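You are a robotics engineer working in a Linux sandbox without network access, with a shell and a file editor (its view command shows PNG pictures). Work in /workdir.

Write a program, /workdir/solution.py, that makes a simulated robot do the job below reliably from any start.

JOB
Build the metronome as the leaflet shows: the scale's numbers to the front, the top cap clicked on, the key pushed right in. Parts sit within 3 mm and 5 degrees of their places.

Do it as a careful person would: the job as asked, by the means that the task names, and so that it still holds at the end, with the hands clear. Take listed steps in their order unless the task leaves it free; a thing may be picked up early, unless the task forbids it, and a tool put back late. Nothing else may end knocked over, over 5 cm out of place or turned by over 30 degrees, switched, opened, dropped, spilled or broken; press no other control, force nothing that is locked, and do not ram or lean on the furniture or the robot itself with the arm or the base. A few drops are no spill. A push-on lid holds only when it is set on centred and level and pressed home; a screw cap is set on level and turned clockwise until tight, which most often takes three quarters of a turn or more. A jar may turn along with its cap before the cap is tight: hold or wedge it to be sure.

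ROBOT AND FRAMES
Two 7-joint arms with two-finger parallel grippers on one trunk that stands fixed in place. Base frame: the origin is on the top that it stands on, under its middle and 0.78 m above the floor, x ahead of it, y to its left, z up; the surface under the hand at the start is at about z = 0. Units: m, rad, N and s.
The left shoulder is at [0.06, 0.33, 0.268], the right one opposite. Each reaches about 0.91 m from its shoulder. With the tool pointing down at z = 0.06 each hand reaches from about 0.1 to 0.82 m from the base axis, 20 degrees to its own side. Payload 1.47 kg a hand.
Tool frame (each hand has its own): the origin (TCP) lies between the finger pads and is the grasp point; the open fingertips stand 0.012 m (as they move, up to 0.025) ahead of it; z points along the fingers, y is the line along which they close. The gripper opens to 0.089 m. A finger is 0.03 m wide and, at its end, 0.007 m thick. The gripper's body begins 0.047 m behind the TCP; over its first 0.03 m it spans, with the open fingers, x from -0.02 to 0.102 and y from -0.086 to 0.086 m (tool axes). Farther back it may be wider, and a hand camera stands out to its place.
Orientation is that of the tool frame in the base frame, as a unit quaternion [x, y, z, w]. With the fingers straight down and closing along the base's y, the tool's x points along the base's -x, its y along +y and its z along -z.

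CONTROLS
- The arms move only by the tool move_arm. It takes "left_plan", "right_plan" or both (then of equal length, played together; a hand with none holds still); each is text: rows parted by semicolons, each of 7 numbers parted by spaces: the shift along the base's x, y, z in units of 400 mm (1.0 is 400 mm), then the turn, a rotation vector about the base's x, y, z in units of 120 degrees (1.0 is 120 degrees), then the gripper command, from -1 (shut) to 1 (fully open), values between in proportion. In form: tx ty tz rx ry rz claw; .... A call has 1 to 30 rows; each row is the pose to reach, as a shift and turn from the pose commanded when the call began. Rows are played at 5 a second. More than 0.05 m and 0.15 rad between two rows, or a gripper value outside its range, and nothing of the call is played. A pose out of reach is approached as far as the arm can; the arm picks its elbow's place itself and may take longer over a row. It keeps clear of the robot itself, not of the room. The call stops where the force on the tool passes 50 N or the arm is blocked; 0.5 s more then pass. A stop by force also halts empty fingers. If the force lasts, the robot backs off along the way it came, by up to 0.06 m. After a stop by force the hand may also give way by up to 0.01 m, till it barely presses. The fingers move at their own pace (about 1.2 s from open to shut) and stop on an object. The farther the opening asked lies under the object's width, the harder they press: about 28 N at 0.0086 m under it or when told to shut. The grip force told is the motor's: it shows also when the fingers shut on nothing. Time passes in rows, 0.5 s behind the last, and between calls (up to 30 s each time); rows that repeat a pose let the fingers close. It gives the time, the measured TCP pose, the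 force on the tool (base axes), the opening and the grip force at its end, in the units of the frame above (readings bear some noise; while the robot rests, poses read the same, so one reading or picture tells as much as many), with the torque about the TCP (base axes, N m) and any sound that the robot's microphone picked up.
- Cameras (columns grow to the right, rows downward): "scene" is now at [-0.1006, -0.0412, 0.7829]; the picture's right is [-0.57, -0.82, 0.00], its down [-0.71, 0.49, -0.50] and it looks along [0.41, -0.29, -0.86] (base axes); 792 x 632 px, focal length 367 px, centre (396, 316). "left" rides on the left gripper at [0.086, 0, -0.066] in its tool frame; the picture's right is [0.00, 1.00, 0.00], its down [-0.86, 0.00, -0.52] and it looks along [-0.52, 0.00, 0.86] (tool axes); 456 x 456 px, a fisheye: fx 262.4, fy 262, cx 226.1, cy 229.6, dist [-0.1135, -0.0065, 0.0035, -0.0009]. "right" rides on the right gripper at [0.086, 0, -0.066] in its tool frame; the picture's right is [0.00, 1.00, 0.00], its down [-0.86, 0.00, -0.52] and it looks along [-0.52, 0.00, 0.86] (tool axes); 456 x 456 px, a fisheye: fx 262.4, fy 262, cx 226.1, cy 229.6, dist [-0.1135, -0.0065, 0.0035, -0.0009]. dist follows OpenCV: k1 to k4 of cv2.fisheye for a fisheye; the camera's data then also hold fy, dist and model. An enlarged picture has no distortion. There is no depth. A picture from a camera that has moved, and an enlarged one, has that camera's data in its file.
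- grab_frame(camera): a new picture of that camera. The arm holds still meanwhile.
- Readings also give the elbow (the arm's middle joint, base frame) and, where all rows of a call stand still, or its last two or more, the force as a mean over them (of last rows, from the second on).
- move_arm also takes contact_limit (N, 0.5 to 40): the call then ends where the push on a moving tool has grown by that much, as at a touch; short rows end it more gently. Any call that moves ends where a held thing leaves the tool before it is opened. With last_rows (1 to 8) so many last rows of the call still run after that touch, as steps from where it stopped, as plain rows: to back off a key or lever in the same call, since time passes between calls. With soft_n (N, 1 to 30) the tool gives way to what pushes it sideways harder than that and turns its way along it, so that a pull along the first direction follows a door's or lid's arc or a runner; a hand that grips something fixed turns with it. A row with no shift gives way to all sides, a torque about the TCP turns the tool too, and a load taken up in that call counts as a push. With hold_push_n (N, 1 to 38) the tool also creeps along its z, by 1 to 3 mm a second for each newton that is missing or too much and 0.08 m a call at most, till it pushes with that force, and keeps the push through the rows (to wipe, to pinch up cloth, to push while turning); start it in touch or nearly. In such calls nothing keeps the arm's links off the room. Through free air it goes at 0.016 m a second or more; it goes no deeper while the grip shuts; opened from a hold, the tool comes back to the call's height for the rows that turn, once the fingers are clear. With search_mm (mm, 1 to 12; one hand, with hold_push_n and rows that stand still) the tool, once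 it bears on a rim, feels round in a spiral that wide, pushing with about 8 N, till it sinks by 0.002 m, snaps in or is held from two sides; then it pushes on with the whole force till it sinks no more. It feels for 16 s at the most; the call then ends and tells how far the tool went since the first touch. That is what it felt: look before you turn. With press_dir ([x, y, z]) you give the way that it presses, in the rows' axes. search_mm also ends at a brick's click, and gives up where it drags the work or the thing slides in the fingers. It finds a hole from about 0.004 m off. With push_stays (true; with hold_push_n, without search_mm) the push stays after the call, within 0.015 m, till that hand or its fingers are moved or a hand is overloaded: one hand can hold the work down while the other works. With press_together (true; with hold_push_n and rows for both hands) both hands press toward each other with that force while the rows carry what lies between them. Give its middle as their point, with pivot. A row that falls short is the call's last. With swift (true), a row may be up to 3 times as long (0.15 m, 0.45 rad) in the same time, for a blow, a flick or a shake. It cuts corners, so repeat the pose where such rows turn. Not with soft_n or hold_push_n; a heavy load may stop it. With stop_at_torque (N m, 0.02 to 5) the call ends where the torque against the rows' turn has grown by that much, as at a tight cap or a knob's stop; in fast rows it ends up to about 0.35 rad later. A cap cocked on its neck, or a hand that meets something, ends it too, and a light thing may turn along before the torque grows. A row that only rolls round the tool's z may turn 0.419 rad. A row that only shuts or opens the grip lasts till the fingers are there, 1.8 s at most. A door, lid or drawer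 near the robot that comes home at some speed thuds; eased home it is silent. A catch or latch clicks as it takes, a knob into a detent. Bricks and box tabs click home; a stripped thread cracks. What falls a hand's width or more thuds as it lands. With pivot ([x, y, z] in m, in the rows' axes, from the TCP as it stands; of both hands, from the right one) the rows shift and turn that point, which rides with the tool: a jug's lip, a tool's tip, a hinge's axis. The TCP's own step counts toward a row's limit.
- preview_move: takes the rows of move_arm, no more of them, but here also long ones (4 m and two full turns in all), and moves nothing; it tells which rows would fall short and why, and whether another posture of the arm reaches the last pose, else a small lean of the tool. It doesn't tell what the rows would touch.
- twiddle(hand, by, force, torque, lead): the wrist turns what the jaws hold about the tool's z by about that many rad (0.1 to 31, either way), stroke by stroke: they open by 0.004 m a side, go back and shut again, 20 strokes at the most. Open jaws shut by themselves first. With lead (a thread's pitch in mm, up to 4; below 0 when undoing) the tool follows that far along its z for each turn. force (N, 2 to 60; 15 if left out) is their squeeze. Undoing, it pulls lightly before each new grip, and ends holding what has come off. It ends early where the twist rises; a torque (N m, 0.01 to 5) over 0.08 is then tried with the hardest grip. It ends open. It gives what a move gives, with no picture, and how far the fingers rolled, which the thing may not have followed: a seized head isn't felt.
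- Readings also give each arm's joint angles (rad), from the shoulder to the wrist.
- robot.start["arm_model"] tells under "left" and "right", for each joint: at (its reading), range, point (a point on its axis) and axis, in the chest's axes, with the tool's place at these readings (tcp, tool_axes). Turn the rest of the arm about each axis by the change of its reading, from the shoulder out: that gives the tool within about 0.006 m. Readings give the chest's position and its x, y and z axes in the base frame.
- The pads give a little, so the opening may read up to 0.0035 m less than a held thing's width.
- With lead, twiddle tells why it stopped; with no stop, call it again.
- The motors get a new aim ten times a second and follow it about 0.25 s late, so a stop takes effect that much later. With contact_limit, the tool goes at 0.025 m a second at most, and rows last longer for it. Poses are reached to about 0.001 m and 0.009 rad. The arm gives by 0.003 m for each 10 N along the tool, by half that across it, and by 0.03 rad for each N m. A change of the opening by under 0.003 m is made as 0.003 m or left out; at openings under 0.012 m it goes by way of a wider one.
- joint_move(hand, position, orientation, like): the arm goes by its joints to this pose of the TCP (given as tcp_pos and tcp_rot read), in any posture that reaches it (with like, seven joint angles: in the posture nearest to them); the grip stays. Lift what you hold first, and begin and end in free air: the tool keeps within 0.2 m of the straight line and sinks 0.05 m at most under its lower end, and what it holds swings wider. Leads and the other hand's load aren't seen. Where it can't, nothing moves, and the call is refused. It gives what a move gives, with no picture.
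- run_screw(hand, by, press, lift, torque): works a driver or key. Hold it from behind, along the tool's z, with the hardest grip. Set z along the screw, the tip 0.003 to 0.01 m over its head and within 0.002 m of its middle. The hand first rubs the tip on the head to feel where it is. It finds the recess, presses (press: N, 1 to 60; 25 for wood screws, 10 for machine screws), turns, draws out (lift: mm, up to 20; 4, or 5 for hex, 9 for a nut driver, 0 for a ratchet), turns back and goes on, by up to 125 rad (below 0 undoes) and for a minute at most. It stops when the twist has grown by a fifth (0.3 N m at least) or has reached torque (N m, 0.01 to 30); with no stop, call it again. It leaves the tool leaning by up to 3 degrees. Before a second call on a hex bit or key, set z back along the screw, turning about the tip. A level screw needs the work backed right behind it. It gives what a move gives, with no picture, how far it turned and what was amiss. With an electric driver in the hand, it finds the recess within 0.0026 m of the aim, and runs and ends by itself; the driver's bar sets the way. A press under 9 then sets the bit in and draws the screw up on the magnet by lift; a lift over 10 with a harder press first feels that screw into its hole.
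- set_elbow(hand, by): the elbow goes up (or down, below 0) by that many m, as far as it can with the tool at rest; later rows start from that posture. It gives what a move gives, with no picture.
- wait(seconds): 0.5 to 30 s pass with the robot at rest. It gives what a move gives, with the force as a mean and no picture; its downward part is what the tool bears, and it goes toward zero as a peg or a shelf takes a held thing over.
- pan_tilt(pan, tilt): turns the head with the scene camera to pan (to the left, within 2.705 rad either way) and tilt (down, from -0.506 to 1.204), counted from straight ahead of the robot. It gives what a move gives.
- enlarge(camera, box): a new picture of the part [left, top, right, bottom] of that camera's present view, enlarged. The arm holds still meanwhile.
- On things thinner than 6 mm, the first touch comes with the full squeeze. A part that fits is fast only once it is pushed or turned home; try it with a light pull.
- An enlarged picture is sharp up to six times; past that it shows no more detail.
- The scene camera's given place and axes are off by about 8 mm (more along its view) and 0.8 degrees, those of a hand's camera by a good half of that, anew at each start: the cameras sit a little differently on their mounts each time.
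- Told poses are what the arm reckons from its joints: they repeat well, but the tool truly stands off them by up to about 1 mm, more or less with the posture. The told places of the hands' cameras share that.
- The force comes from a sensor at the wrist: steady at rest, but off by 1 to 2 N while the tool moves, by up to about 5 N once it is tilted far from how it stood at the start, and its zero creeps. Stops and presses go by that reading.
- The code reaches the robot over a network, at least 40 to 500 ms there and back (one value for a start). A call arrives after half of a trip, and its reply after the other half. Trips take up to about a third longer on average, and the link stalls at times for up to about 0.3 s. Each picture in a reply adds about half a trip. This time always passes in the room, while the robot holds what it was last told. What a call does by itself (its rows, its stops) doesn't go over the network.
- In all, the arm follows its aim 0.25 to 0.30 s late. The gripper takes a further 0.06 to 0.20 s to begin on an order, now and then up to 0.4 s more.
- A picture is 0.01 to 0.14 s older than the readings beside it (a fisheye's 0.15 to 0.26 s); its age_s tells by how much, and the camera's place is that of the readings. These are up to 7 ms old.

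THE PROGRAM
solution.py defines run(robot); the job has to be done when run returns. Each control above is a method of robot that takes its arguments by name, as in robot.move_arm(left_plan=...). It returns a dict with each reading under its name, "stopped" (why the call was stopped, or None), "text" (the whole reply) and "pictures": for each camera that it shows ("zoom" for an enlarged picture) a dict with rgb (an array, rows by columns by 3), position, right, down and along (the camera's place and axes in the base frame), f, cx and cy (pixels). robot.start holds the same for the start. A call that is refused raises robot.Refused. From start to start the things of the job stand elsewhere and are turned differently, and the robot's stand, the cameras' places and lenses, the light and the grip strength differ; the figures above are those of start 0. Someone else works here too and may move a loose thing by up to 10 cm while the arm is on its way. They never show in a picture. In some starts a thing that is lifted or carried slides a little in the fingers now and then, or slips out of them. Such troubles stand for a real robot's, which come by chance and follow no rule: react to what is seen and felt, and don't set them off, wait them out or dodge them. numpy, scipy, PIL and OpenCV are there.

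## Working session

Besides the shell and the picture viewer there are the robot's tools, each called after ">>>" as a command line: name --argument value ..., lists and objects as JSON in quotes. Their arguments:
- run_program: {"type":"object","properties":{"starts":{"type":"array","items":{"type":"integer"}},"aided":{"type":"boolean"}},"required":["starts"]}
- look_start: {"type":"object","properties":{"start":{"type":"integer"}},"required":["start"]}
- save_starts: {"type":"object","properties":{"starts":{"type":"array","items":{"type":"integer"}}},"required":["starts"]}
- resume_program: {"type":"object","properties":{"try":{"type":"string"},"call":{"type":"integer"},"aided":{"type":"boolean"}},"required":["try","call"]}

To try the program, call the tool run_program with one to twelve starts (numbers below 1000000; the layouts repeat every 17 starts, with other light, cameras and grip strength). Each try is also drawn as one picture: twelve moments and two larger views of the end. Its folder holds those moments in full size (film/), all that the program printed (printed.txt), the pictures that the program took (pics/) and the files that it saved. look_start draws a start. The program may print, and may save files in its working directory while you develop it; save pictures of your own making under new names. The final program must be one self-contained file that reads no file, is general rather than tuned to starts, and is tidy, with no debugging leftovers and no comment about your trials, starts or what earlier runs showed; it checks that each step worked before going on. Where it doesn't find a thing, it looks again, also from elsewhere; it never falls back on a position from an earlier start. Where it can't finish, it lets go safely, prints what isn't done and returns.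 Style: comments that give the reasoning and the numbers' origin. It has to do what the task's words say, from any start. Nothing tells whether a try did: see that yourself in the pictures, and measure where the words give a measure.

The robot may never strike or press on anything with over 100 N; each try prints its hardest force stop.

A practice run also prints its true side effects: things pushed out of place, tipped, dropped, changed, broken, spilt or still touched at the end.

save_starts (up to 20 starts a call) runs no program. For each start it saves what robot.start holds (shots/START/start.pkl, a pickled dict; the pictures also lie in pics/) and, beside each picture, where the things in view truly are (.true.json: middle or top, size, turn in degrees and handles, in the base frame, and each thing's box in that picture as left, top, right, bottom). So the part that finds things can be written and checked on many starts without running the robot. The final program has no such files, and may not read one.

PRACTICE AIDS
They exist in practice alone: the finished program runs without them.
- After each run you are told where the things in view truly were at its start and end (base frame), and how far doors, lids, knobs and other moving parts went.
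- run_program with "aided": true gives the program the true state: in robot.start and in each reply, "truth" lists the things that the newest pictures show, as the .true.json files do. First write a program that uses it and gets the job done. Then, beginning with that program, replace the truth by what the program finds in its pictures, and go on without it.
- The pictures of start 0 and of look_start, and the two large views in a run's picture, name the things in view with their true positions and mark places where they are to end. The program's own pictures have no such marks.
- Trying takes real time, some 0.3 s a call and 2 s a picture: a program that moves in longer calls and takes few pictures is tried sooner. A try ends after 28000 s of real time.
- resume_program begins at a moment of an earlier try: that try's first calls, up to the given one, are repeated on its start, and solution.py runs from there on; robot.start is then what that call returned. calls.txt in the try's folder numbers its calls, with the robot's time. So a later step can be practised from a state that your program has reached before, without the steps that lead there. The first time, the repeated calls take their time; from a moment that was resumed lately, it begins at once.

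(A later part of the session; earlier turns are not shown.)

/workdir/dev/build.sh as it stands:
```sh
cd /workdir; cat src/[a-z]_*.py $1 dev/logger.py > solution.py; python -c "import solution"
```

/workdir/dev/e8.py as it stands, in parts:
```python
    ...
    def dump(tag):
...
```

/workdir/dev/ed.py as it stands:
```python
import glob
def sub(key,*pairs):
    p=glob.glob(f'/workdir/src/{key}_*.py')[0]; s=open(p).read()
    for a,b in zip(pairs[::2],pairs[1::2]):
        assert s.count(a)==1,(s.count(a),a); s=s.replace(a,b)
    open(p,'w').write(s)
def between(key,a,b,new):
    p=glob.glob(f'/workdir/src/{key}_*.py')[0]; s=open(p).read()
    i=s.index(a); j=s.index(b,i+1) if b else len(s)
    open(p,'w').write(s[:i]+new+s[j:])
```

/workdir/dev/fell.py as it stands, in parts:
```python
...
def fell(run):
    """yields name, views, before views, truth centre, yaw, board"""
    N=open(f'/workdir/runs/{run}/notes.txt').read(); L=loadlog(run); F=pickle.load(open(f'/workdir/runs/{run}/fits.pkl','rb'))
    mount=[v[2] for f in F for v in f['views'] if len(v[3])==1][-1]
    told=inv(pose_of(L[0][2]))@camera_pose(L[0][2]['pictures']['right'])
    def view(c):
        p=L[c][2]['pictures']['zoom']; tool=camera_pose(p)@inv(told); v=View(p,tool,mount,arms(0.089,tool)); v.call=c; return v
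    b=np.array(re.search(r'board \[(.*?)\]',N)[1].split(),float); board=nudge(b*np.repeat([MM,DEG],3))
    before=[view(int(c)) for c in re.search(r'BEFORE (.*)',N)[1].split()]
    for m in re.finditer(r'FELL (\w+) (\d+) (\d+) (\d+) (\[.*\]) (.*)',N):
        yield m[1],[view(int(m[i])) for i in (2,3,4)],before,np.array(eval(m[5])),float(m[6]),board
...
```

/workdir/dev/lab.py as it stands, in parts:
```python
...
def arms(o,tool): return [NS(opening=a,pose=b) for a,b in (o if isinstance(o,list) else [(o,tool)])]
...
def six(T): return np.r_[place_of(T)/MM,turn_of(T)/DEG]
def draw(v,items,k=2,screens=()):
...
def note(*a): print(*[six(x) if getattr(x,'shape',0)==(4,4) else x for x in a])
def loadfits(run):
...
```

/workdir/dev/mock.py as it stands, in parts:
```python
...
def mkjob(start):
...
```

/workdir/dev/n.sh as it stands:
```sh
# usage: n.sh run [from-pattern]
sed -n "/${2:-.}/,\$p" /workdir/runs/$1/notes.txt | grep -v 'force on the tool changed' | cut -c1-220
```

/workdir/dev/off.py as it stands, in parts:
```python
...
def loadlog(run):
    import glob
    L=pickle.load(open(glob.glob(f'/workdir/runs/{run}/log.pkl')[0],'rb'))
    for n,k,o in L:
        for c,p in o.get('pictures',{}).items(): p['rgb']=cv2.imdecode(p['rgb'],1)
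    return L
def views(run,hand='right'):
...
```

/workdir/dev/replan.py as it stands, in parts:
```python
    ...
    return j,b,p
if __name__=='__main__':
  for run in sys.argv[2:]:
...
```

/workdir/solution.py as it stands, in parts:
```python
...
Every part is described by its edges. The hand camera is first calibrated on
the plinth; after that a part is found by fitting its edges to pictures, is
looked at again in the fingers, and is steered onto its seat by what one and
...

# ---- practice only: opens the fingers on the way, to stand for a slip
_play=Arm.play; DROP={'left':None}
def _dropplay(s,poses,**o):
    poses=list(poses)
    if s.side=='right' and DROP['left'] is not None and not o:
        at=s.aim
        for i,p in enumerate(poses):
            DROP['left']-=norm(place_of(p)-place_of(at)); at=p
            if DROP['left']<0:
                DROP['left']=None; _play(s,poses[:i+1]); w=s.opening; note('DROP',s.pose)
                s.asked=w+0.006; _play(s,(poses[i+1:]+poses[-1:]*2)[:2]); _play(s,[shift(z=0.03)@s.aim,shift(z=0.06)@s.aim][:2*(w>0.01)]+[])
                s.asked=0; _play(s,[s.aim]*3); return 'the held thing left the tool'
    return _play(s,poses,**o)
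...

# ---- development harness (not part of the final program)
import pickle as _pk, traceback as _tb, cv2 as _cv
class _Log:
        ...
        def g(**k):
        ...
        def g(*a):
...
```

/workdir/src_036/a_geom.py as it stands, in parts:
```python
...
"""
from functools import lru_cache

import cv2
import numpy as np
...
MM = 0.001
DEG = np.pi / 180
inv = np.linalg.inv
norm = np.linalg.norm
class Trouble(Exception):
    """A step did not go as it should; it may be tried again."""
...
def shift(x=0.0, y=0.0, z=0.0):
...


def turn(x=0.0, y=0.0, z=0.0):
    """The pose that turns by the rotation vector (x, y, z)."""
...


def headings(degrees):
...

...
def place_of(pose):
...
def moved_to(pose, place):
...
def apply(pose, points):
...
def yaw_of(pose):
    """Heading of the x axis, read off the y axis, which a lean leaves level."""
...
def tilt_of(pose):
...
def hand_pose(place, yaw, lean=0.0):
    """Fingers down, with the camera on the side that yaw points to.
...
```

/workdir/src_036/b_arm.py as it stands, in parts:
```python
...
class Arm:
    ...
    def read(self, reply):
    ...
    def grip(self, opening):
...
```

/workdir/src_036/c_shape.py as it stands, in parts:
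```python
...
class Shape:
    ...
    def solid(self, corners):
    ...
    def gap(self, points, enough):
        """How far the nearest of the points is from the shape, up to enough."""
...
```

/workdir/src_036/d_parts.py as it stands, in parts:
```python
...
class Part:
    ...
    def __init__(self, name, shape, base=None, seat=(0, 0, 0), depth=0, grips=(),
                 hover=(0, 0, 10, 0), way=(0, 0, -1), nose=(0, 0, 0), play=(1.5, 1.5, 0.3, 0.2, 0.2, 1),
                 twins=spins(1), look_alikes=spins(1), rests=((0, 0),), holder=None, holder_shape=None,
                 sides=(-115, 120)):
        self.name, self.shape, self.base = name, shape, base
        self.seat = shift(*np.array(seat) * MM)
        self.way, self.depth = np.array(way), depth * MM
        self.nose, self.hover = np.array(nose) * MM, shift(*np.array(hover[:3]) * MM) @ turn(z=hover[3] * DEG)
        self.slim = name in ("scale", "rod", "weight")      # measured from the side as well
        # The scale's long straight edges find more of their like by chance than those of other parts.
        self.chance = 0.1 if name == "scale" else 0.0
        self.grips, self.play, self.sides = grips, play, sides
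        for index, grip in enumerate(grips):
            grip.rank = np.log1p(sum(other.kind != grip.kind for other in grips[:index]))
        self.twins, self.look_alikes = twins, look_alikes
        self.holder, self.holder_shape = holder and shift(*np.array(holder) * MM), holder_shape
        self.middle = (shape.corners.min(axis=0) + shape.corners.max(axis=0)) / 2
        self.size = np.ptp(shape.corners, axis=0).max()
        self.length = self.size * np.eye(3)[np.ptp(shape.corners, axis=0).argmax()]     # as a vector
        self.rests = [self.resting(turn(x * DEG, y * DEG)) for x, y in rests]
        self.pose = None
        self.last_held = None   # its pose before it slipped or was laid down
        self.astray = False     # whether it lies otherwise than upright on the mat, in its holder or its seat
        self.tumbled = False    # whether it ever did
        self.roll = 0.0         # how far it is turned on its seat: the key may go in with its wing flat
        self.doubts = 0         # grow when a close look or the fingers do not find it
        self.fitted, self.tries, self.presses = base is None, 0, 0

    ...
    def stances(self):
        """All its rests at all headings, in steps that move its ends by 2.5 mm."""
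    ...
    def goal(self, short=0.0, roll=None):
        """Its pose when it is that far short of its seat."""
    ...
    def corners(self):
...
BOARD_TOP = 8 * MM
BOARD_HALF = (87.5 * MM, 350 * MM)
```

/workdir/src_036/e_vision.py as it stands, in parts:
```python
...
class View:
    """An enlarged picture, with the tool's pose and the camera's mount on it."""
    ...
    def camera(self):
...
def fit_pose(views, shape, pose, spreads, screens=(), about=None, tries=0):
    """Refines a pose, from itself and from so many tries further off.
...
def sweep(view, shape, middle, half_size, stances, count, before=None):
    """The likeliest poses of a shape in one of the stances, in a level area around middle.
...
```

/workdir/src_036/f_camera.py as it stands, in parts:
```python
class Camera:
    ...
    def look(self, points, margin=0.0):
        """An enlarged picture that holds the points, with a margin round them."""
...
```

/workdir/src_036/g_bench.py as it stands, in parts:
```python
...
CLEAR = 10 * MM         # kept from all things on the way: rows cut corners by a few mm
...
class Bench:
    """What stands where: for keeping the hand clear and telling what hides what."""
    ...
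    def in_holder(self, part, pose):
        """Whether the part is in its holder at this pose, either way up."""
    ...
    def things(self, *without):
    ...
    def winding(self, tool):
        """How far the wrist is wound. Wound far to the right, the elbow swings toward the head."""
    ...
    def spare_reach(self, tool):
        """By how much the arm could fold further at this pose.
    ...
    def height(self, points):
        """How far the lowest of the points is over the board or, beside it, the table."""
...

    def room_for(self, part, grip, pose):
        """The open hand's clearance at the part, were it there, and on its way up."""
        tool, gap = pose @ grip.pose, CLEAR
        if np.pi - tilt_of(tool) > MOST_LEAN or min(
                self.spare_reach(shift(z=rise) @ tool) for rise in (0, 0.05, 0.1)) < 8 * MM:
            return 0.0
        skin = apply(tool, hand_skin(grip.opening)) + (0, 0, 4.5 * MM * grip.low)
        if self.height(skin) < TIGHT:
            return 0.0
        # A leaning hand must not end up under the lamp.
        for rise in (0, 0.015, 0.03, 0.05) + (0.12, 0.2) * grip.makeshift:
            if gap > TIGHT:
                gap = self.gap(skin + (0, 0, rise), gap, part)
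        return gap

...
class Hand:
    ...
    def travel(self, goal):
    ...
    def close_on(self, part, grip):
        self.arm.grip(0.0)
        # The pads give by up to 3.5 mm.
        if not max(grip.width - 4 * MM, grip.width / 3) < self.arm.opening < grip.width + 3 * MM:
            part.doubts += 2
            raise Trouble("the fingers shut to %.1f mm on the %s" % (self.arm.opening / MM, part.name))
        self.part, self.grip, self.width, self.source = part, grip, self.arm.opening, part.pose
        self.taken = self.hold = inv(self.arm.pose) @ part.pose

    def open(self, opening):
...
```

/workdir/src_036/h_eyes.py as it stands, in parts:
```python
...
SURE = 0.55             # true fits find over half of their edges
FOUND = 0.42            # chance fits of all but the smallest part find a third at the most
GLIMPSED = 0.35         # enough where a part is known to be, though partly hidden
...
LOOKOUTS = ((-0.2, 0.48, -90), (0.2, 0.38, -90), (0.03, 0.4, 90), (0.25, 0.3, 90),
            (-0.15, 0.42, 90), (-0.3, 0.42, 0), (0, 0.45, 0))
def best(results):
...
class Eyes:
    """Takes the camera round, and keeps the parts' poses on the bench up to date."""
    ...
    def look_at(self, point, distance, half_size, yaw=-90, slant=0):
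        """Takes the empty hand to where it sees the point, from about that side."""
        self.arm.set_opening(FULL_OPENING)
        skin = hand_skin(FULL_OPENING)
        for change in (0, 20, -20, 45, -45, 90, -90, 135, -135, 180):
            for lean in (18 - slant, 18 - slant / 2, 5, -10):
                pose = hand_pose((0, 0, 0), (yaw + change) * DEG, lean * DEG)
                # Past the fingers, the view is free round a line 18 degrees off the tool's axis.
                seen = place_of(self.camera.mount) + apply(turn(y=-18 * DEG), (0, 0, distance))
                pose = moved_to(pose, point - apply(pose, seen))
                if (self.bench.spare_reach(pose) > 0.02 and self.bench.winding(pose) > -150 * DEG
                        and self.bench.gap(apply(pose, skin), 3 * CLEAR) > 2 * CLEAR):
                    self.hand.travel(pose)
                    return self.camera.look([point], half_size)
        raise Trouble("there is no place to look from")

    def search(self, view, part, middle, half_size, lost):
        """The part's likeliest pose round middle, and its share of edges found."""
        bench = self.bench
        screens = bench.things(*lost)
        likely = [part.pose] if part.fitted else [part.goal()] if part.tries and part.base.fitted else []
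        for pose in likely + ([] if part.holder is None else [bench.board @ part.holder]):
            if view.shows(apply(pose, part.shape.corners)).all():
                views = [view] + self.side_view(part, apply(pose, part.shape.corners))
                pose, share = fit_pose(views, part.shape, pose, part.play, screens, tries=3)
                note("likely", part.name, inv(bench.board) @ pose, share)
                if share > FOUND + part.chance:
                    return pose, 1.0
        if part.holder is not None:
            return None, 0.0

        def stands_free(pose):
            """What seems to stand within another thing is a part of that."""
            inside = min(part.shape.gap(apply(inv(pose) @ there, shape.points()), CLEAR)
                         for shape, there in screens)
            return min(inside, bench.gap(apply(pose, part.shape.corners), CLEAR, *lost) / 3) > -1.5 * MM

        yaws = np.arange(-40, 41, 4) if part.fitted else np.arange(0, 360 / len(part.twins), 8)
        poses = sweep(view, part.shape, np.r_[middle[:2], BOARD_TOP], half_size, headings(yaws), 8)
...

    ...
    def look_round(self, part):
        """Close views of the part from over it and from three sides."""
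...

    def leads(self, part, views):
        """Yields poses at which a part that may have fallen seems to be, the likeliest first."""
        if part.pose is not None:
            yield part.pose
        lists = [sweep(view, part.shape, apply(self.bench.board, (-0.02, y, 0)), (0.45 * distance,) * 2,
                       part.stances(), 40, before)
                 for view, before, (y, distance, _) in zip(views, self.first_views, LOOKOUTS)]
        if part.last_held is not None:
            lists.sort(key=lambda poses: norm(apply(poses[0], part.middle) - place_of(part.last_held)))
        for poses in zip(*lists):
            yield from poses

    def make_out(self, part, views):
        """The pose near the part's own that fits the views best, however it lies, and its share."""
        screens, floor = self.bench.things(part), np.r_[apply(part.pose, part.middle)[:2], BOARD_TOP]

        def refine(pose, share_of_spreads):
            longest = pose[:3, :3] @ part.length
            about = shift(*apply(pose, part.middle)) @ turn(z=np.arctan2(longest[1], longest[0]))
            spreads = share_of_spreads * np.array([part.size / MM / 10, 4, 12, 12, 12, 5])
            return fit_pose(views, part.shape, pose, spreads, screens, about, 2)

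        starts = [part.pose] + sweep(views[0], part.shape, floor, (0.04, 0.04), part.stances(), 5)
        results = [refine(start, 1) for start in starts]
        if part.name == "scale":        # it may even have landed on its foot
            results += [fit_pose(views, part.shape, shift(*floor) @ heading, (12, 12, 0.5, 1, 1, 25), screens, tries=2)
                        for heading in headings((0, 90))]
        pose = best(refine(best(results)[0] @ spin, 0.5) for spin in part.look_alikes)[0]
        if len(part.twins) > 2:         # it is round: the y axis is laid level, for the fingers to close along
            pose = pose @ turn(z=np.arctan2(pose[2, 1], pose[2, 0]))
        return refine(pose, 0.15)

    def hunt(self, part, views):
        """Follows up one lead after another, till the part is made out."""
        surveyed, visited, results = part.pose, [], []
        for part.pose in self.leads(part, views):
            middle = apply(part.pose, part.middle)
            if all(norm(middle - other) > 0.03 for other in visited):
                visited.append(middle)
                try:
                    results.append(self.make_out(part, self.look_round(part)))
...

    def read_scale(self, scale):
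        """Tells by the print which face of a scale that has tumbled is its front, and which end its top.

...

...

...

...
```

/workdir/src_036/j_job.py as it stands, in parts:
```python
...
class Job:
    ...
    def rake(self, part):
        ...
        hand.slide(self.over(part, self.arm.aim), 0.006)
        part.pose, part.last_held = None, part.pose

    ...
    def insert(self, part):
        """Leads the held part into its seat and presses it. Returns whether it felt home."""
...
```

```bash
cd /workdir && sh dev/n.sh 037_start8 | grep -E 'DROP|hunt|TROUBLE|==' | head -50; echo -----;  sh dev/n.sh 037_start14 | grep -E 'DROP|hunt|TROUBLE|==' | head -40; echo ----; sh dev/n.sh 037_start5 | grep -E 'DROP|hunt|TROUBLE|==|rake|down' | head -50; ls runs/037_start5 runs/037_start5/film
```

```text
27 == movement 1 False [-40.0 140.0 0.0 -0.0 -0.0 120.0]
36 DROP [213.6 -191.3 123.8 162.1 72.2 -9.2]
39 TROUBLE the movement slipped out of the fingers
59 hunt movement [210.2 -193.1 28.0] [210.3 -193.1 28.0] 0.16 0.69
59 == movement 19 False [-40.0 140.0 0.0 -0.0 -0.0 60.0]
74 == movement 0 False False
98 == scale 1 False False
131 == rod 1 False False
164 == weight 0 False False
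174 DROP [224.9 -272.5 222.2 -178.5 -8.4 0.2]
177 TROUBLE the weight slipped out of the fingers
206 hunt weight [328.0 -175.8 18.5] [304.1 -182.5 17.1] 89.52 0.53
217 hunt weight [351.2 -152.6 18.5] [309.2 -169.0 19.4] 91.54 0.46
231 hunt weight [176.3 45.5 18.5] [178.7 26.3 8.4] 93.68 0.45
240 hunt weight [195.9 -193.7 18.5] [179.6 -171.8 -3.7] 94.43 0.39
250 hunt weight [208.4 -225.8 18.5] [207.3 -260.3 19.3] 88.95 0.37
253 TROUBLE the hand can't get at the weight
282 hunt weight [311.4 -177.2 18.5] [306.0 -182.3 8.0] 99.71 0.79
282 TROUBLE the hand can't get at the weight
312 hunt weight [310.6 -176.2 18.5] [306.2 -182.1 8.1] 101.34 0.78
312 TROUBLE the hand can't get at the weight
-----
27 == movement 12 False [-40.0 140.0 -0.0 0.0 0.0 60.0]
36 DROP [216.1 -177.7 105.5 173.8 -46.4 -0.7]
39 TROUBLE the movement slipped out of the fingers
59 hunt movement [220.1 -169.6 28.0] [220.2 -169.5 27.7] 0.39 0.64
59 == movement 0 False False
83 == scale 1 False False
117 == rod 1 False False
151 == weight 0 False False
161 DROP [254.8 -130.8 128.5 173.8 46.8 0.2]
164 TROUBLE the weight slipped out of the fingers
193 hunt weight [255.7 -139.9 18.5] [256.3 -141.3 17.8] 89.74 0.53
204 hunt weight [312.3 -178.8 18.5] [306.5 -182.9 7.5] 99.07 0.57
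204 TROUBLE the hand can't get at the weight
234 hunt weight [256.5 -140.6 16.0] [256.0 -140.9 17.9] 88.77 0.52
243 hunt weight [328.2 -162.9 18.5] [305.4 -183.5 13.8] 93.71 0.81
243 TROUBLE the hand can't get at the weight
273 hunt weight [257.4 -139.7 18.5] [256.2 -140.8 18.0] 92.50 0.51
284 hunt weight [311.9 -178.4 18.5] [303.4 -180.8 12.7] 97.67 0.73
284 TROUBLE the hand can't get at the weight
----
29 == movement 19 False False
38 DROP [250.6 -140.6 152.4 -164.2 -60.3 -16.9]
41 TROUBLE the movement slipped out of the fingers
65 hunt movement [261.9 -138.9 28.1] [262.1 -139.1 28.2] 0.30 0.64
65 == movement 19 False False
91 == scale 0 False False
123 == rod 1 False False
133 TROUBLE the rod slipped out of the fingers
165 hunt rod [331.3 -272.5 13.1] [344.9 -256.4 -4.0] 120.18 0.37
174 hunt rod [321.1 -311.6 13.2] [319.6 -312.8 13.9] 88.22 0.45
183 hunt rod [258.5 -392.1 12.9] [247.2 -353.0 8.0] 101.21 0.30
192 hunt rod [322.0 -363.3 13.1] [319.8 -312.5 14.1] 88.18 0.44
201 hunt rod [305.2 -392.1 12.9] [348.1 -372.4 4.8] 89.45 0.43
211 hunt rod [398.7 -795.1 12.9] [386.0 -779.4 36.1] 83.54 0.37
211 == rod 45 False [-78.3 286.2 5.0 46.7 80.9 -46.7]
217 down [-0.1 -0.6 -0.5 -0.2 -0.2 0.0] [-0.5 -0.1 0.8]
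218 TROUBLE the fingers shut to 0.0 mm on the rod
250 hunt rod [330.7 -279.9 13.2] [324.4 -312.5 14.6] 87.95 0.46
259 hunt rod [322.9 -311.5 13.2] [324.3 -312.3 14.0] 87.98 0.46
268 hunt rod [258.5 -392.3 12.9] [244.4 -350.8 8.4] 78.45 0.39
277 hunt rod [328.3 -383.7 13.1] [348.0 -438.3 5.3] 74.09 0.32
286 hunt rod [320.9 -246.3 13.2] [345.7 -214.1 14.0] 87.59 0.44
295 hunt rod [394.2 -794.9 12.9] [386.0 -786.2 38.8] 99.34 0.33
295 TROUBLE the hand can't get at the rod
328 hunt rod [334.1 -277.9 13.2] [325.7 -311.5 15.1] 88.02 0.46
337 hunt rod [325.9 -311.3 13.1] [325.5 -311.7 14.9] 88.21 0.46
346 hunt rod [261.0 -393.8 12.9] [262.6 -416.2 5.0] 83.53 0.34
355 hunt rod [329.6 -381.8 13.1] [325.1 -311.8 14.2] 87.90 0.48
367 hunt rod [454.9 -797.5 12.9] [441.6 -788.5 29.7] 67.14 0.36
376 hunt rod [357.9 -454.7 12.9] [343.8 -471.3 22.2] 90.07 0.39
376 TROUBLE the hand can't get at the rod
409 hunt rod [321.6 -279.0 13.2] [324.6 -312.2 14.4] 87.98 0.46
418 hunt rod [324.2 -311.0 13.2] [324.3 -312.3 15.1] 87.70 0.46
427 hunt rod [258.7 -394.1 12.9] [260.0 -420.9 2.5] 92.57 0.30
436 hunt rod [327.8 -381.8 13.1] [328.3 -382.5 13.6] 93.54 0.32
446 hunt rod [396.1 -741.0 12.9] [388.0 -736.0 24.1] 75.20 0.35
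455 hunt rod [346.6 -466.1 12.9] [348.7 -462.2 6.4] 90.63 0.36
455 TROUBLE the hand can't get at the rod
runs/037_start5:
calls.txt
film
film.png
fits.pkl
log.pkl
notes.txt
pics
printed.txt
solution.py

runs/037_start5/film:
00_0s.png
01_41s.png
02_89s.png
03_131s.png
04_229s.png
05_333s.png
06_430s.png
07_638s.png
08_919s.png
09_1155s.png
10_1365s.png
11_1543s.png
```

```bash
cd /workdir && cat > /tmp/a.py <<'E'
exec(open('/workdir/dev/lab.py').read())
F=loadfits('037_start5')
L=loadlog('037_start5')
for c in (174,259):
    fs=[f for f in F if f['call']==c and f['name']=='rod']
    f=fs[-1]
    print(c,len(fs),six(f['out'][0]),f['out'][1])
    for v in f['views']:
        print([ (t['centre'],t.get('yaw'),t['size']) for t in L[v.call][2].get('truth',[]) if 'rod' in t['name']][:1])
ims=[]
for c in (174,259):
    f=[f for f in F if f['call']==c and f['name']=='rod'][-1]
    ims.append(np.hstack([cv2.resize(draw(v,[(f['shape'],f['out'][0])],1,f['screens']),(480,480)) for v in f['views']]))
cv2.imwrite('/tmp/m.png',np.vstack(ims)[...,::-1])
E
python /tmp/a.py
```

```text
174 9 [ 317.22 -236.38   11.53   69.27  -67.13   71.45] 0.44596601143559644
[([0.321, -0.316, 0.013], 1.0, [0.01, 0.01, 0.155])]
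[([0.321, -0.316, 0.013], 1.0, [0.01, 0.01, 0.155])]
[([0.321, -0.316, 0.013], 1.0, [0.01, 0.01, 0.155])]
[([0.321, -0.316, 0.013], 1.0, [0.01, 0.01, 0.155])]
259 9 [ 319.96 -235.97   11.29   70.13  -66.27   72.65] 0.4599970224374011
[([0.326, -0.316, 0.013], 0.0, [0.01, 0.01, 0.155])]
[([0.326, -0.316, 0.013], 0.0, [0.01, 0.01, 0.155])]
[([0.326, -0.316, 0.013], 0.0, [0.01, 0.01, 0.155])]
[([0.326, -0.316, 0.013], 0.0, [0.01, 0.01, 0.155])]
```

View /tmp/m.png

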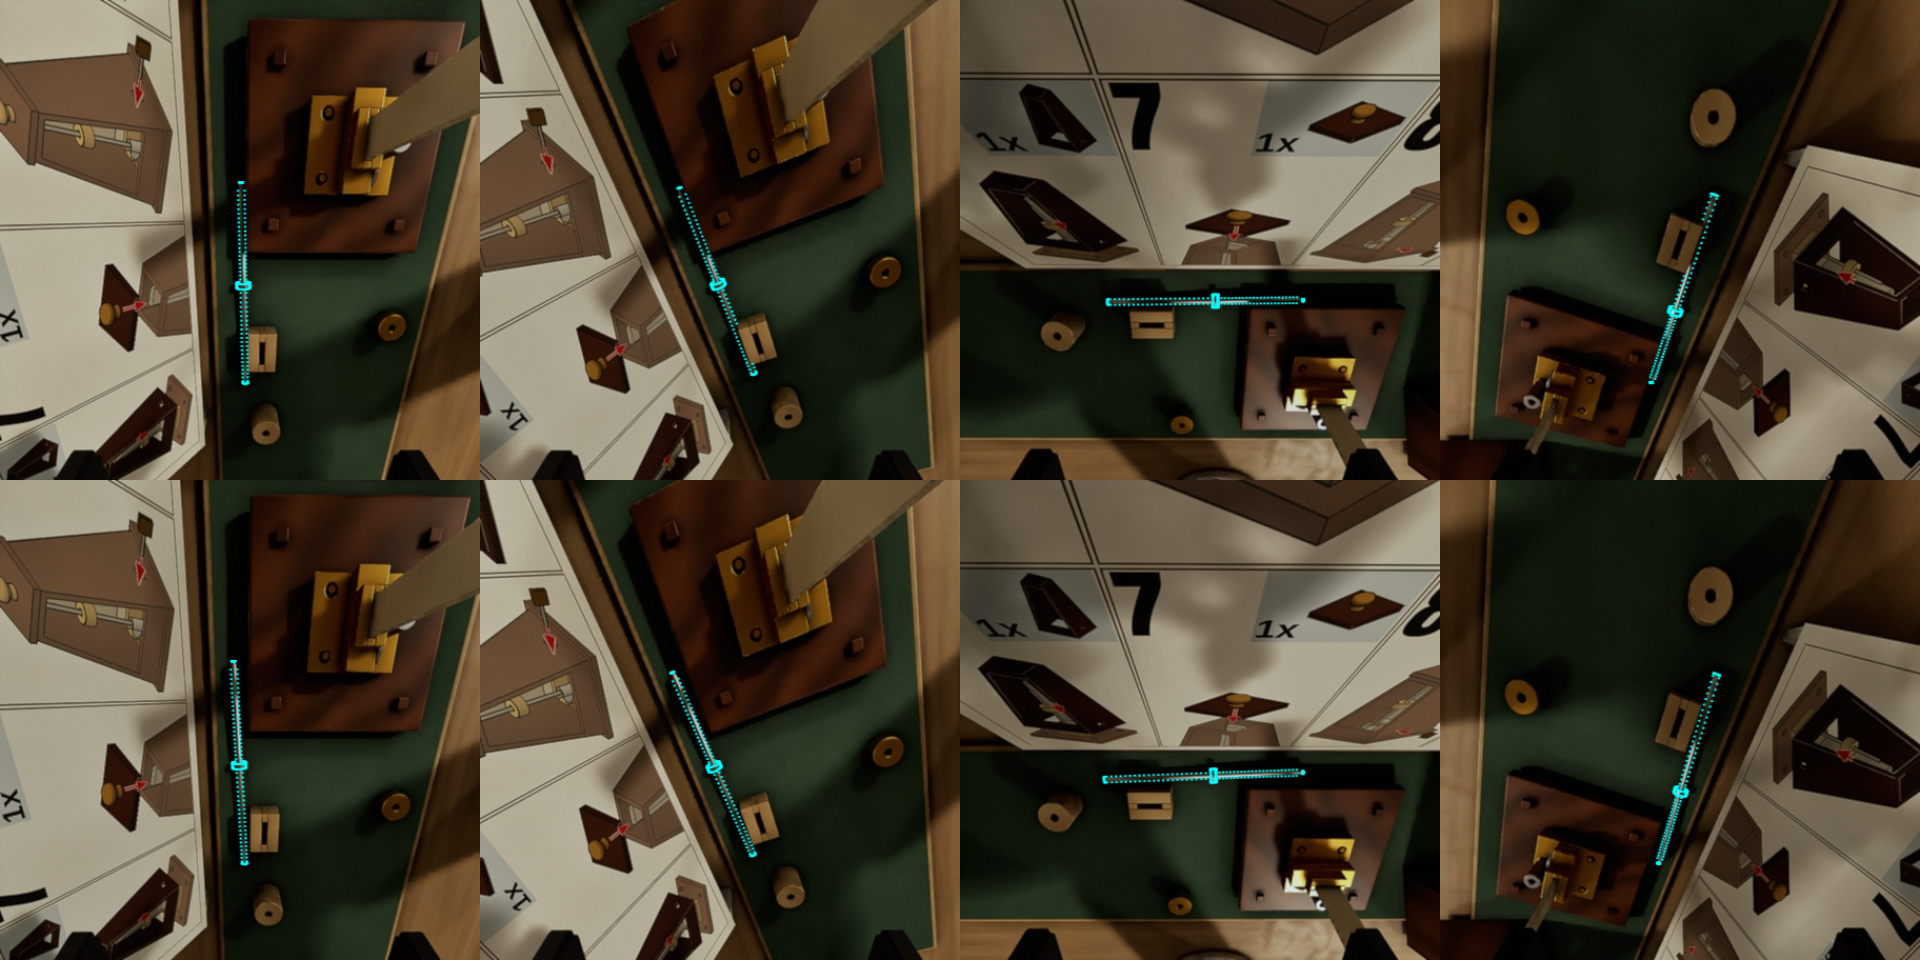

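```bash
cd /workdir && cat > /tmp/a.py <<'E'
exec(open('/workdir/dev/lab.py').read())
L=loadlog('037_start5')
for c in range(211,221):
    n,k,o=L[c]
    print(c,n,{a:b for a,b in k.items() if 'plan' not in a},o.get('right_tcp_pos'),o.get('right_force'),o.get('right_opening'),o.get('stopped'))
E
python /tmp/a.py; grep -h -E ' down ' runs/03[3-7]*/notes.txt | head -40
```

```text
211 enlarge {'camera': 'right', 'box': [105, 51, 344, 290]} None None None None
212 move_arm {} [0.3261, -0.3937, 0.2066] [-0.6, -0.1, 0.1] 0.0496 None
213 move_arm {} [0.3128, -0.306, 0.0658] [-0.4, -0.1, 0.3] 0.0496 None
214 move_arm {} [0.3129, -0.306, 0.0658] [-0.3, -0.1, 0.4] 0.0216 None
215 move_arm {'contact_limit': 5} [0.3133, -0.3059, 0.0436] [-0.5, 0.0, 0.2] 0.0216 None
216 move_arm {'contact_limit': 2} [0.3131, -0.3061, 0.0396] [-0.6, -0.4, 1.1] 0.0216 stopped in row 11 (right hand): the force on the tool changed by as much as was asked; the commanded pose now lies on the row's line, as far along as the tool got
217 move_arm {} [0.3131, -0.3061, 0.0396] [-0.5, -0.1, 0.8] 0.0216 None
218 move_arm {} [0.3136, -0.3059, 0.0406] [-1.1, -0.4, 3.3] 0.0 None
219 move_arm {} [0.3132, -0.3061, 0.0403] [-0.7, -0.2, 0.0] 0.02 None
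220 move_arm {'contact_limit': 8} [0.3131, -0.3062, 0.115] [-0.5, -0.2, 0.0] 0.02 None
172 down [0.3 0.5 -0.0 0.1 -0.2 -0.1] [-0.1 1.1 -0.4]
420 down [0.1 -0.2 -0.0 0.1 0.0 0.2] [-0.6 -0.1 -0.2]
367 down [-0.3 0.3 0.6 -0.0 0.1 0.1] [-0.1 0.7 -0.3]
135 down [-0.3 0.1 -1.4 0.1 -0.0 -0.2] [0.0 0.3 0.7]
192 down [0.4 0.5 -0.5 -0.1 -0.0 -0.1] [0.4 0.0 -0.6]
190 down [0.2 0.4 -0.2 -0.1 -0.3 -0.1] [0.3 0.2 0.0]
141 down [-0.0 0.2 1.7 -0.1 -0.1 -0.1] [0.1 -0.2 -0.5]
189 down [-0.9 -0.1 1.5 -0.2 -0.1 0.1] [0.5 0.2 -0.3]
215 down [0.2 -0.0 -0.3 0.1 -0.3 0.1] [-0.3 0.0 0.8]
390 down [0.1 0.1 -0.3 0.2 -0.1 0.2] [0.0 0.6 0.9]
217 down [-0.1 -0.6 -0.5 -0.2 -0.2 0.0] [-0.5 -0.1 0.8]
```

```bash
cd /workdir && cat > dev/upto.py <<'E'
# replays a run offline with its own solution.py up to the first hunt at or after a call; gives job, part, views
import sys,pickle,cv2,os,types
def upto(run,call):
    os.chdir('/tmp'); g={}
    src=open(f'/workdir/runs/{run}/solution.py').read()
    src=src[:src.index('# ---- practice only') if '# ---- practice only' in src else src.index('# ---- development harness')]
    m=types.ModuleType('old'); sys.modules['old']=m; g=m.__dict__; g['note']=lambda *a:None
    exec(src,g)
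    class Stop(Exception): pass
    class R:
        Refused=KeyError
        def __init__(s):
            s.L=pickle.load(open(f'/workdir/runs/{run}/log.pkl','rb')); s.i=0; s.start=s._o(); s.skip={}; d=None
            for l in open(f'/workdir/runs/{run}/notes.txt'):
                if ' DROP ' in l: d=int(l.split()[0])
                elif d and ' stop ' in l: s.skip[d]=int(l.split()[0]); d=None
        def _o(s):
            o=dict(s.L[s.i][2]); o['pictures']={c:{**p,'rgb':cv2.imdecode(p['rgb'],1)} for c,p in o['pictures'].items()}; return o
        def __getattr__(s,n):
            def f(**k):
                s.i+=1; assert s.L[s.i][0]==n,(s.i,n)
                if s.i in s.skip: s.i=s.skip[s.i]; return dict(s._o(),stopped='the held thing left the tool')
                return s._o()
            return f
    r=R(); h=g['Eyes'].hunt; out={}
    def hunt(s,part,views):
        if r.i>=call:
            pv=lambda v:dict(picture=dict(rgb=v.rgb,f=v.focal,cx=v.centre[0]+.5,cy=v.centre[1]+.5),tool=v.tool,mount=v.mount)
            out.update(part=part.name,views=[pv(v) for v in views],first=[pv(v) for v in s.first_views],board=s.bench.board,call=r.i,
               kit={p.name:dict(pose=p.pose,fitted=p.fitted,last_held=p.last_held,tries=p.tries) for p in s.bench.kit})
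            raise Stop
        return h(s,part,views)
    g['Eyes'].hunt=hunt
    try: g['run'](r)
    except Stop: pickle.dump(out,open(f'/tmp/state_{run}_{call}.pkl','wb'))
if __name__=='__main__': upto(sys.argv[1],int(sys.argv[2]))
E
(time python dev/upto.py 037_start8 177) 2>&1 | tail -5 & (python dev/upto.py 037_start14 164) 2>&1 | tail -5; wait; ls -la /tmp/state_*; sh dev/n.sh 037_start16 | grep -E 'DROP|hunt|TROUBLE|=='
```

```text
Trying again: the movement slipped out of the fingers.
Trying again: the weight slipped out of the fingers.
Trying again: the weight slipped out of the fingers.

real	1m22.765s
user	1m20.822s
sys	0m1.601s
-rw-r--r-- 1 agent agent 6243327 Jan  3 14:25 /tmp/state_037_start14_164.pkl
-rw-r--r-- 1 agent agent 6243327 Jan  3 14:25 /tmp/state_037_start8_177.pkl
27 == movement 28 False False
36 DROP [252.9 -317.6 100.4 179.7 1.8 -8.5]
39 TROUBLE the movement slipped out of the fingers
66 hunt movement [255.9 -344.0 33.6] [265.6 -345.9 31.2] 129.86 0.42
75 hunt movement [255.2 -312.5 33.6] [245.0 -344.8 14.6] 139.64 0.52
84 hunt movement [285.9 -347.2 32.0] [325.3 -329.5 3.4] 90.28 0.37
93 hunt movement [287.3 -250.1 33.6] [319.4 -273.4 9.5] 108.84 0.30
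102 hunt movement [267.7 -273.3 32.0] [295.3 -315.4 9.9] 109.43 0.50
111 hunt movement [230.2 -326.8 25.0] [256.2 -343.6 23.2] 105.77 0.40
111 TROUBLE the hand can't get at the movement
139 hunt movement [254.1 -345.9 33.6] [268.3 -300.8 -5.0] 101.39 0.60
139 TROUBLE the hand can't get at the movement
167 hunt movement [256.1 -346.0 33.6] [265.5 -345.5 31.1] 129.99 0.47
176 hunt movement [286.5 -346.9 32.0] [325.5 -329.2 2.3] 90.25 0.40
185 hunt movement [253.3 -312.7 33.6] [249.6 -345.2 25.3] 114.72 0.48
194 hunt movement [267.4 -272.1 32.0] [287.9 -315.4 9.7] 109.52 0.44
203 hunt movement [286.8 -249.2 33.6] [320.9 -270.1 1.0] 161.50 0.38
212 hunt movement [226.0 -331.0 32.0] [251.3 -344.4 51.8] 20.89 0.70
212 == movement 11 False False
234 == scale 1 False False
268 == rod 1 False False
302 == weight 0 False False
312 DROP [264.5 -134.4 95.7 -175.2 -37.6 0.4]
315 TROUBLE the weight slipped out of the fingers
344 hunt weight [267.7 -112.8 18.4] [268.3 -113.2 17.2] 89.67 0.67
378 hunt weight [223.4 -668.2 16.0] [220.2 -678.8 21.9] 89.53 0.32
387 hunt weight [251.6 -113.1 18.4] [252.4 -113.9 17.1] 90.42 0.59
387 == weight 22 False [-8.0 256.5 5.2 -31.3 18.1 116.8]
427 hunt weight [251.1 -106.0 16.0] [251.8 -105.0 15.4] 0.35 0.71
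427 == weight 0 False False
463 == weight 0 True False
486 == weight 0 True False
511 == weight 0 True False
534 == case 0 False False
570 == cap 8 False False
579 DROP [296.1 -645.3 158.1 155.4 -90.4 0.5]
582 TROUBLE the cap slipped out of the fingers
601 TROUBLE the cap is not where it was
620 == cap 11 False False
622 TROUBLE the cap is not where it was
640 hunt cap [296.4 -642.4 21.5] [296.2 -645.1 21.4] 0.52 0.62
643 == cap 8 False False
673 == key 0 False False
```

```bash
cd /workdir && (python dev/upto.py 037_start16 39 >/dev/null 2>&1 &) ; cat > /tmp/e.py <<'E'
exec(open('/workdir/dev/ed.py').read())
sub('g','''    def room_for(self, part, grip, pose):''','''    def gaps(self, part, pose):
        """How far the part would be from the mat, from the holders, from the plinth and from each other part."""
        points = apply(pose, part.shape.points())
        return [self.height(points)] + [shape.gap(apply(inv(there), points), CLEAR)
                                        for shape, there in self.things(part)]

    def bears(self, part, pose):
        """Whether the part could rest at this pose: it touches something, and is not sunk in what is solid."""
        gaps = self.gaps(part, pose)
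        return self.in_holder(part, pose) or min(gaps) < 4 * MM and min(gaps[:3]) > -3 * MM

    def landing(self, part, pose):
        """Where the part would come down, were it let go at this pose."""
        while min(self.gaps(part, pose)) > MM:
            pose = shift(z=-2 * MM) @ pose
        return pose

    def room_for(self, part, grip, pose):''')
between('h','    def leads(self','    def read_scale','''    def leads(self, part, views):
        """Yields poses at which a part that may have fallen seems to be, the likeliest first."""
        bench = self.bench
        if part.pose is not None:
            yield part.pose
        lists = [sweep(view, part.shape, apply(bench.board, (-0.02, y, 0)), (0.45 * distance,) * 2,
                       part.stances(), 40, before)
                 for view, before, (y, distance, _) in zip(views, self.first_views, LOOKOUTS)]
        # The third lookout is over the plinth.
        lists.append(sweep(views[2], part.shape, apply(bench["plinth"].pose, (0, 0, PLINTH_TOP)),
                           (PLINTH_HALF,) * 2, part.stances(), 5, self.first_views[2]))
        if part.last_held is not None:
            lists.sort(key=lambda poses: norm(apply(poses[0], part.middle) - place_of(part.last_held)))
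            lists.insert(2, [bench.landing(part, part.last_held)])
        for poses in zip_longest(*lists):
            yield from (pose for pose in poses if pose is not None and min(bench.gaps(part, pose)[:3]) > -6 * MM)

    def make_out(self, part, views):
        """The pose near the part's own that fits the views best, however it lies, and its share."""
        screens, middle = self.bench.things(part), apply(part.pose, part.middle)
        on_plinth = np.abs(apply(inv(self.bench["plinth"].pose), middle)[:2]).max() < PLINTH_HALF
        floor = np.r_[middle[:2], BOARD_TOP + PLINTH_TOP * on_plinth]

        def refine(pose, share_of_spreads):
            longest = pose[:3, :3] @ part.length
            about = shift(*apply(pose, part.middle)) @ turn(z=np.arctan2(longest[1], longest[0]))
            spreads = share_of_spreads * np.array([part.size / MM / 10, 4, 12, 12, 12, 5])
            fitted, share = fit_pose(views, part.shape, pose, spreads, screens, about, 2)
            return (fitted, share) if self.bench.bears(part, fitted) else (pose, 0.0)

        starts = [part.pose] + sweep(views[0], part.shape, floor, (0.04, 0.04), part.stances(), 5)
        results = [refine(start, 1) for start in starts]
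        if part.name == "scale":        # it may even have landed on its foot
            results += [fit_pose(views, part.shape, shift(*floor) @ heading, (12, 12, 0.5, 1, 1, 25), screens, tries=2)
                        for heading in headings((0, 90))]
        pose = best(refine(best(results)[0] @ spin, 0.5) for spin in part.look_alikes)[0]
        if len(part.twins) > 2:         # it is round: the y axis is laid level, for the fingers to close along
            pose = pose @ turn(z=np.arctan2(pose[2, 1], pose[2, 0]))
        return refine(pose, 0.15)

    def hunt(self, part, views):
        """Follows up one lead after another, till the part is made out."""
        surveyed, visited, results = part.pose, list(part.dead_ends), []
        for part.pose in self.leads(part, views):
            middle = apply(part.pose, part.middle)
            if part.pose is surveyed or all(norm(middle - other) > 0.025 for other in visited):
                visited.append(middle)
                try:
                    results.append(self.make_out(part, self.look_round(part)))
                    note("hunt", part.name, middle / MM, apply(results[-1][0], part.middle) / MM, tilt_of(results[-1][0]) / DEG, results[-1][1])
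                except Trouble:
                    continue
                if results[-1][1] < GLIMPSED:
                    part.dead_ends.append(middle)
                if results[-1][1] > SURE + part.chance or len(results) == 7:
                    break
        pose, share = best(results)
        part.pose, part.doubts = surveyed, 0
        if share > FOUND + part.chance and (surveyed is None or cdist(
                apply(pose, part.shape.corners), part.corners()).min(axis=1).max() > 4 * MM):
            part.pose, part.astray, part.tumbled = pose, True, True

''')
sub('a','from functools import lru_cache\n','from functools import lru_cache\nfrom itertools import zip_longest\n')
sub('d','BOARD_HALF = (87.5 * MM, 350 * MM)','BOARD_HALF = (87.5 * MM, 350 * MM)\nPLINTH_TOP, PLINTH_HALF = 16 * MM, 60 * MM',
 "        self.fitted, self.tries","        self.dead_ends = []     # where it was sought in vain since the fingers last touched it\n        self.fitted, self.tries")
sub('g','''        self.arm.grip(0.0)
''','''        self.arm.grip(0.0)
        part.dead_ends = []
''')
sub('j','part.pose, part.last_held = None, part.pose','part.pose, part.last_held, part.dead_ends = None, part.pose, []')
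E
python /tmp/e.py; cat > dev/leads.py <<'E'
exec(open('/workdir/dev/lab.py').read())
import time
for st in sys.argv[1:]:
    S=pickle.load(open(f'/tmp/state_{st}.pkl','rb')); run=st.rsplit('_',1)[0]; L=loadlog(run)
    b=Bench(NS(start=L[0][2])); b.board=S['board']
    for p in b.kit: p.__dict__.update(S['kit'][p.name])
    mk=lambda v:View(v['picture'],v['tool'],v['mount'],arms(0.089,v['tool']))
    e=Eyes.__new__(Eyes); e.bench=b; e.first_views=[mk(v) for v in S['first']]; part=b[S['part']]
    print(st,[t['centre'] for c in L[S['call']-15:S['call']+1] for t in c[2].get('truth',[]) if part.name in t['name']][-1:])
    t=time.time()
    for i,p in zip(range(10),e.leads(part,[mk(v) for v in S['views']])): print(apply(p,part.middle)/MM,round(tilt_of(p)/DEG))
    print(time.time()-t)
E
sleep 45; python dev/leads.py 037_start8_177 037_start14_164 037_start16_39
```

```text
037_start8_177 [[0.209, -0.284, 0.034]]
[ 205.85 -280.68   15.99] 0
[ 206.31 -280.46   34.46] 90
[ 234.78 -311.46  198.24] 2
[ 328.   -175.83   18.55] 90
[ 208.13 -282.27   34.46] 90
[ 352.99 -175.83   18.55] 90
[ 258.89 -320.34   34.46] 90
[ 328.   -163.33   18.55] 90
[ 208.13 -280.46   34.46] 90
[ 238.95 -294.96   34.46] 90
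4.858819961547852
037_start14_164 [[0.256, -0.141, 0.018]]
[ 276.91 -295.46   16.  ] 0
[ 255.69 -139.88   18.47] 90
[ 256.26 -141.85   18.43] 90
[ 260.48 -128.25   15.09] 0
[ 260.91 -318.66   34.42] 90
[ 255.69 -139.88   18.47] 90
[ 256.26 -141.85   18.43] 90
[ 239.63 -295.61   34.42] 90
[ 255.69 -139.88   18.47] 90
[ 258.1  -141.85   18.43] 90
5.094659328460693
037_start16_39 [[0.251, -0.344, 0.052]]
[ 253.68 -342.76   49.57] 93
[ 257.65 -360.02   44.04] 0
[ 253.68 -342.76   49.57] 93
[ 269.88 -342.76   49.57] 93
[ 244.68 -344.56   49.57] 93
[ 248.28 -344.56   49.57] 93
[ 287.29 -250.11   33.63] 93
[ 267.68 -273.28   31.98] 90
[ 294.42 -241.19   33.63] 93
[ 285.5  -248.32   33.63] 93
74.75328063964844
```

```bash
cd /workdir && cat dev/mock.py | head -60; sed -n '176,208p' runs/037_start8/calls.txt | cut -c1-150; sh dev/n.sh 037_start8 '^177' | head -20
```

```text
exec(open('/workdir/dev/lab.py').read())
import json,time
NAMES={'movement':'clockwork movement','weight':'sliding weight','case':'pyramid case','cap':'top cap','scale':'tempo scale','rod':'pendulum rod','key':'winding key'}
class Fake:
    def __init__(s,start=0):
        s.start=pickle.load(open(f'/workdir/shots/{start}/start.pkl','rb'))
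    def preview_move(s,**k): return {'text':''}
def mkjob(start):
    j=Job(Fake(start)); T={}
    for f in glob.glob(f'/workdir/shots/{start}/pics/*.true.json'):
        for t in json.load(open(f))['things']: T[t['name']]=t
    B=shift(0.259,round(T['winding key']['centre'][1]+0.291,2),0.008)
    j.bench.board=j.bench["plinth"].pose=B
    for p in j.bench.kit[1:]:
        t=T[NAMES[p.name]]
        p.pose=B@p.holder if p.holder is not None else shift(*t['centre'][:2],0.008)@turn(z=(t['yaw']+90)*DEG)
    a=j.arm; a.wy=-np.pi/2; a.pose=a.aim=hand_pose(apply(B,(0,0,0.3)),a.wy)
    a.wound_yaw=lambda:a.wy
    def play(poses,**o):
        for p in poses: a.wy=wrap(yaw_of(p),middle=a.wy); a.pose=a.aim=p
        a.opening=a.asked or a.opening; a.last=poses
    a.play=play; a.unfold=lambda:0
    return j
176 388.6 s move_arm
177 390.5 s move_arm
178 392.1 s move_arm
179 394.0 s move_arm
180 398.1 s move_arm
181 398.3 s enlarge
182 400.3 s enlarge
183 405.0 s move_arm
184 405.1 s enlarge
185 411.0 s move_arm
186 412.5 s move_arm
187 412.6 s enlarge
188 412.9 s enlarge
189 416.6 s move_arm
190 416.7 s enlarge
191 421.8 s move_arm
192 421.9 s enlarge
193 422.2 s enlarge
194 426.3 s move_arm
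195 426.5 s enlarge
196 430.6 s move_arm
197 430.8 s enlarge
198 431.1 s enlarge
199 439.3 s move_arm
200 439.4 s enlarge
201 441.8 s move_arm
202 441.9 s enlarge
203 445.2 s move_arm
204 445.3 s enlarge
205 450.7 s move_arm
206 450.8 s enlarge
207 459.7 s move_arm
208 461.1 s move_arm
177 stop the held thing left the tool
177 TROUBLE the weight slipped out of the fingers
181 find case [-32.1 -144.5 -0.0 -0.0 0.1 -23.3] 0.67
181 likely plinth [-0.5 0.2 0.0 0.1 0.1 -0.1] 0.38
181 likely key [-49.8 -290.6 14.0 -0.0 2.0 -0.6] 0.58
181 find key [-49.8 -290.6 14.0 -0.0 2.0 -0.6] 1.00
181 find cap [19.8 -295.2 0.1 -0.1 -0.0 130.3] 0.66
182 likely weight [-18.9 0.2 119.2 1.2 -1.1 -1.3] 0.22
184 likely plinth [-0.3 0.3 0.0 0.1 0.1 -0.1] 0.55
184 find plinth [-0.3 0.3 0.0 0.1 0.1 -0.1] 1.00
188 likely weight [-19.7 1.2 119.2 1.2 -1.1 -1.3] 0.26
188 find weight [-53.1 26.3 -0.1 -0.0 -0.0 0.0] 0.43
193 likely weight [-19.0 1.3 119.3 1.2 -1.1 -1.3] 0.20
198 likely weight [-22.3 0.1 119.1 1.2 -1.1 -1.3] 0.18
198 find weight [-53.2 29.2 -0.1 -0.0 -0.0 -0.1] 0.48
206 hunt weight [328.0 -175.8 18.5] [304.1 -182.5 17.1] 89.52 0.53
217 hunt weight [351.2 -152.6 18.5] [309.2 -169.0 19.4] 91.54 0.46
231 hunt weight [176.3 45.5 18.5] [178.7 26.3 8.4] 93.68 0.45
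240 hunt weight [195.9 -193.7 18.5] [179.6 -171.8 -3.7] 94.43 0.39
250 hunt weight [208.4 -225.8 18.5] [207.3 -260.3 19.3] 88.95 0.37
```

```bash
cd /workdir && cat > /tmp/e.py <<'E'
exec(open('/workdir/dev/ed.py').read())
between('h','        for change in (0, 20, -20, 45','    def search','''        for further, change, lean in product((0, 0.05, 0.1, 0.15), (0, 20, -20, 45, -45, 90, -90, 135, -135, 180),
                                             (18 - slant, 18 - slant / 2, 5, -10)):
            pose = hand_pose((0, 0, 0), (yaw + change) * DEG, lean * DEG)
            # Past the fingers, the view is free round a line 18 degrees off the tool's axis.
            seen = place_of(self.camera.mount) + apply(turn(y=-18 * DEG), (0, 0, distance + further))
            pose = moved_to(pose, point - apply(pose, seen))
            if (self.bench.spare_reach(pose) > 0.02 and self.bench.winding(pose) > -150 * DEG
                    and self.bench.gap(apply(pose, skin), 3 * CLEAR) > 2 * CLEAR):
                self.hand.travel(pose)
                return self.camera.look([point], half_size)
        raise Trouble("there is no place to look from")

''')
sub('a','import zip_longest','import product, zip_longest')
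E
python /tmp/e.py; cat > /tmp/a.py <<'E'
exec(open('/workdir/dev/mock.py').read())
for start in (8,5):
    j=mkjob(start); b=j.bench
    for n in ('movement','scale','rod'): b[n].pose=b[n].goal(); b[n].fitted=True
    j.eyes.camera.look=lambda *a:(round(yaw_of(j.arm.aim)/DEG),int(j.arm.aim[2,3]/MM))
    for x,y in ((-.05,.03),(-.05,-.03),(0,.04),(.05,0),(.07,.1),(.06,.3),(-.1,.2),(-.12,0)):
        w=b['weight']; w.pose=b.board@shift(x,y,0.016); t=time.time()
        try: r=j.eyes.look_round(w)
        except Trouble as e: r=e
        print(start,x,y,r,round(time.time()-t))
E
python /tmp/a.py
```

```text
8 -0.05 0.03 [(-90, 143), (-20, 203), (-20, 203), (90, 199)] 4
8 -0.05 -0.03 [(45, 203), (25, 199), (20, 203), (20, 203)] 3
8 0 0.04 [(-90, 193), (115, 158), (90, 158), (110, 158)] 4
8 0.05 0 [(-90, 143), (-20, 159), (0, 159), (20, 159)] 5
8 0.07 0.1 [(-90, 154), (-90, 158), (0, 156), (110, 158)] 2
8 0.06 0.3 [(-45, 143), (-130, 240), (-135, 240), (-160, 240)] 5
8 -0.1 0.2 [(-90, 159), (-110, 156), (0, 158), (110, 156)] 5
8 -0.12 0 [(0, 291), (-20, 240), (0, 240), (20, 240)] 2
5 -0.05 0.03 [(-45, 203), (-20, 203), (-20, 203), (-25, 199)] 1
5 -0.05 -0.03 [(-90, 203), (-110, 199), (0, 204), (90, 202)] 3
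5 0 0.04 [(-90, 193), (70, 158), (90, 158), (110, 158)] 4
5 0.05 0 [(-90, 143), (-20, 159), (0, 159), (20, 159)] 5
5 0.07 0.1 [(-90, 154), (-90, 158), (0, 156), (110, 158)] 2
5 0.06 0.3 [(-45, 143), (-130, 240), (-135, 240), (-160, 240)] 6
5 -0.1 0.2 [(-90, 143), (-90, 154), (0, 158), (110, 158)] 2
5 -0.12 0 [(-90, 247), (-90, 199), (-20, 199), (-25, 199)] 23
```

```bash
cd /workdir && sh dev/build.sh && rm -rf src_038 && cp -r src src_038
```

```text
(no output)
```

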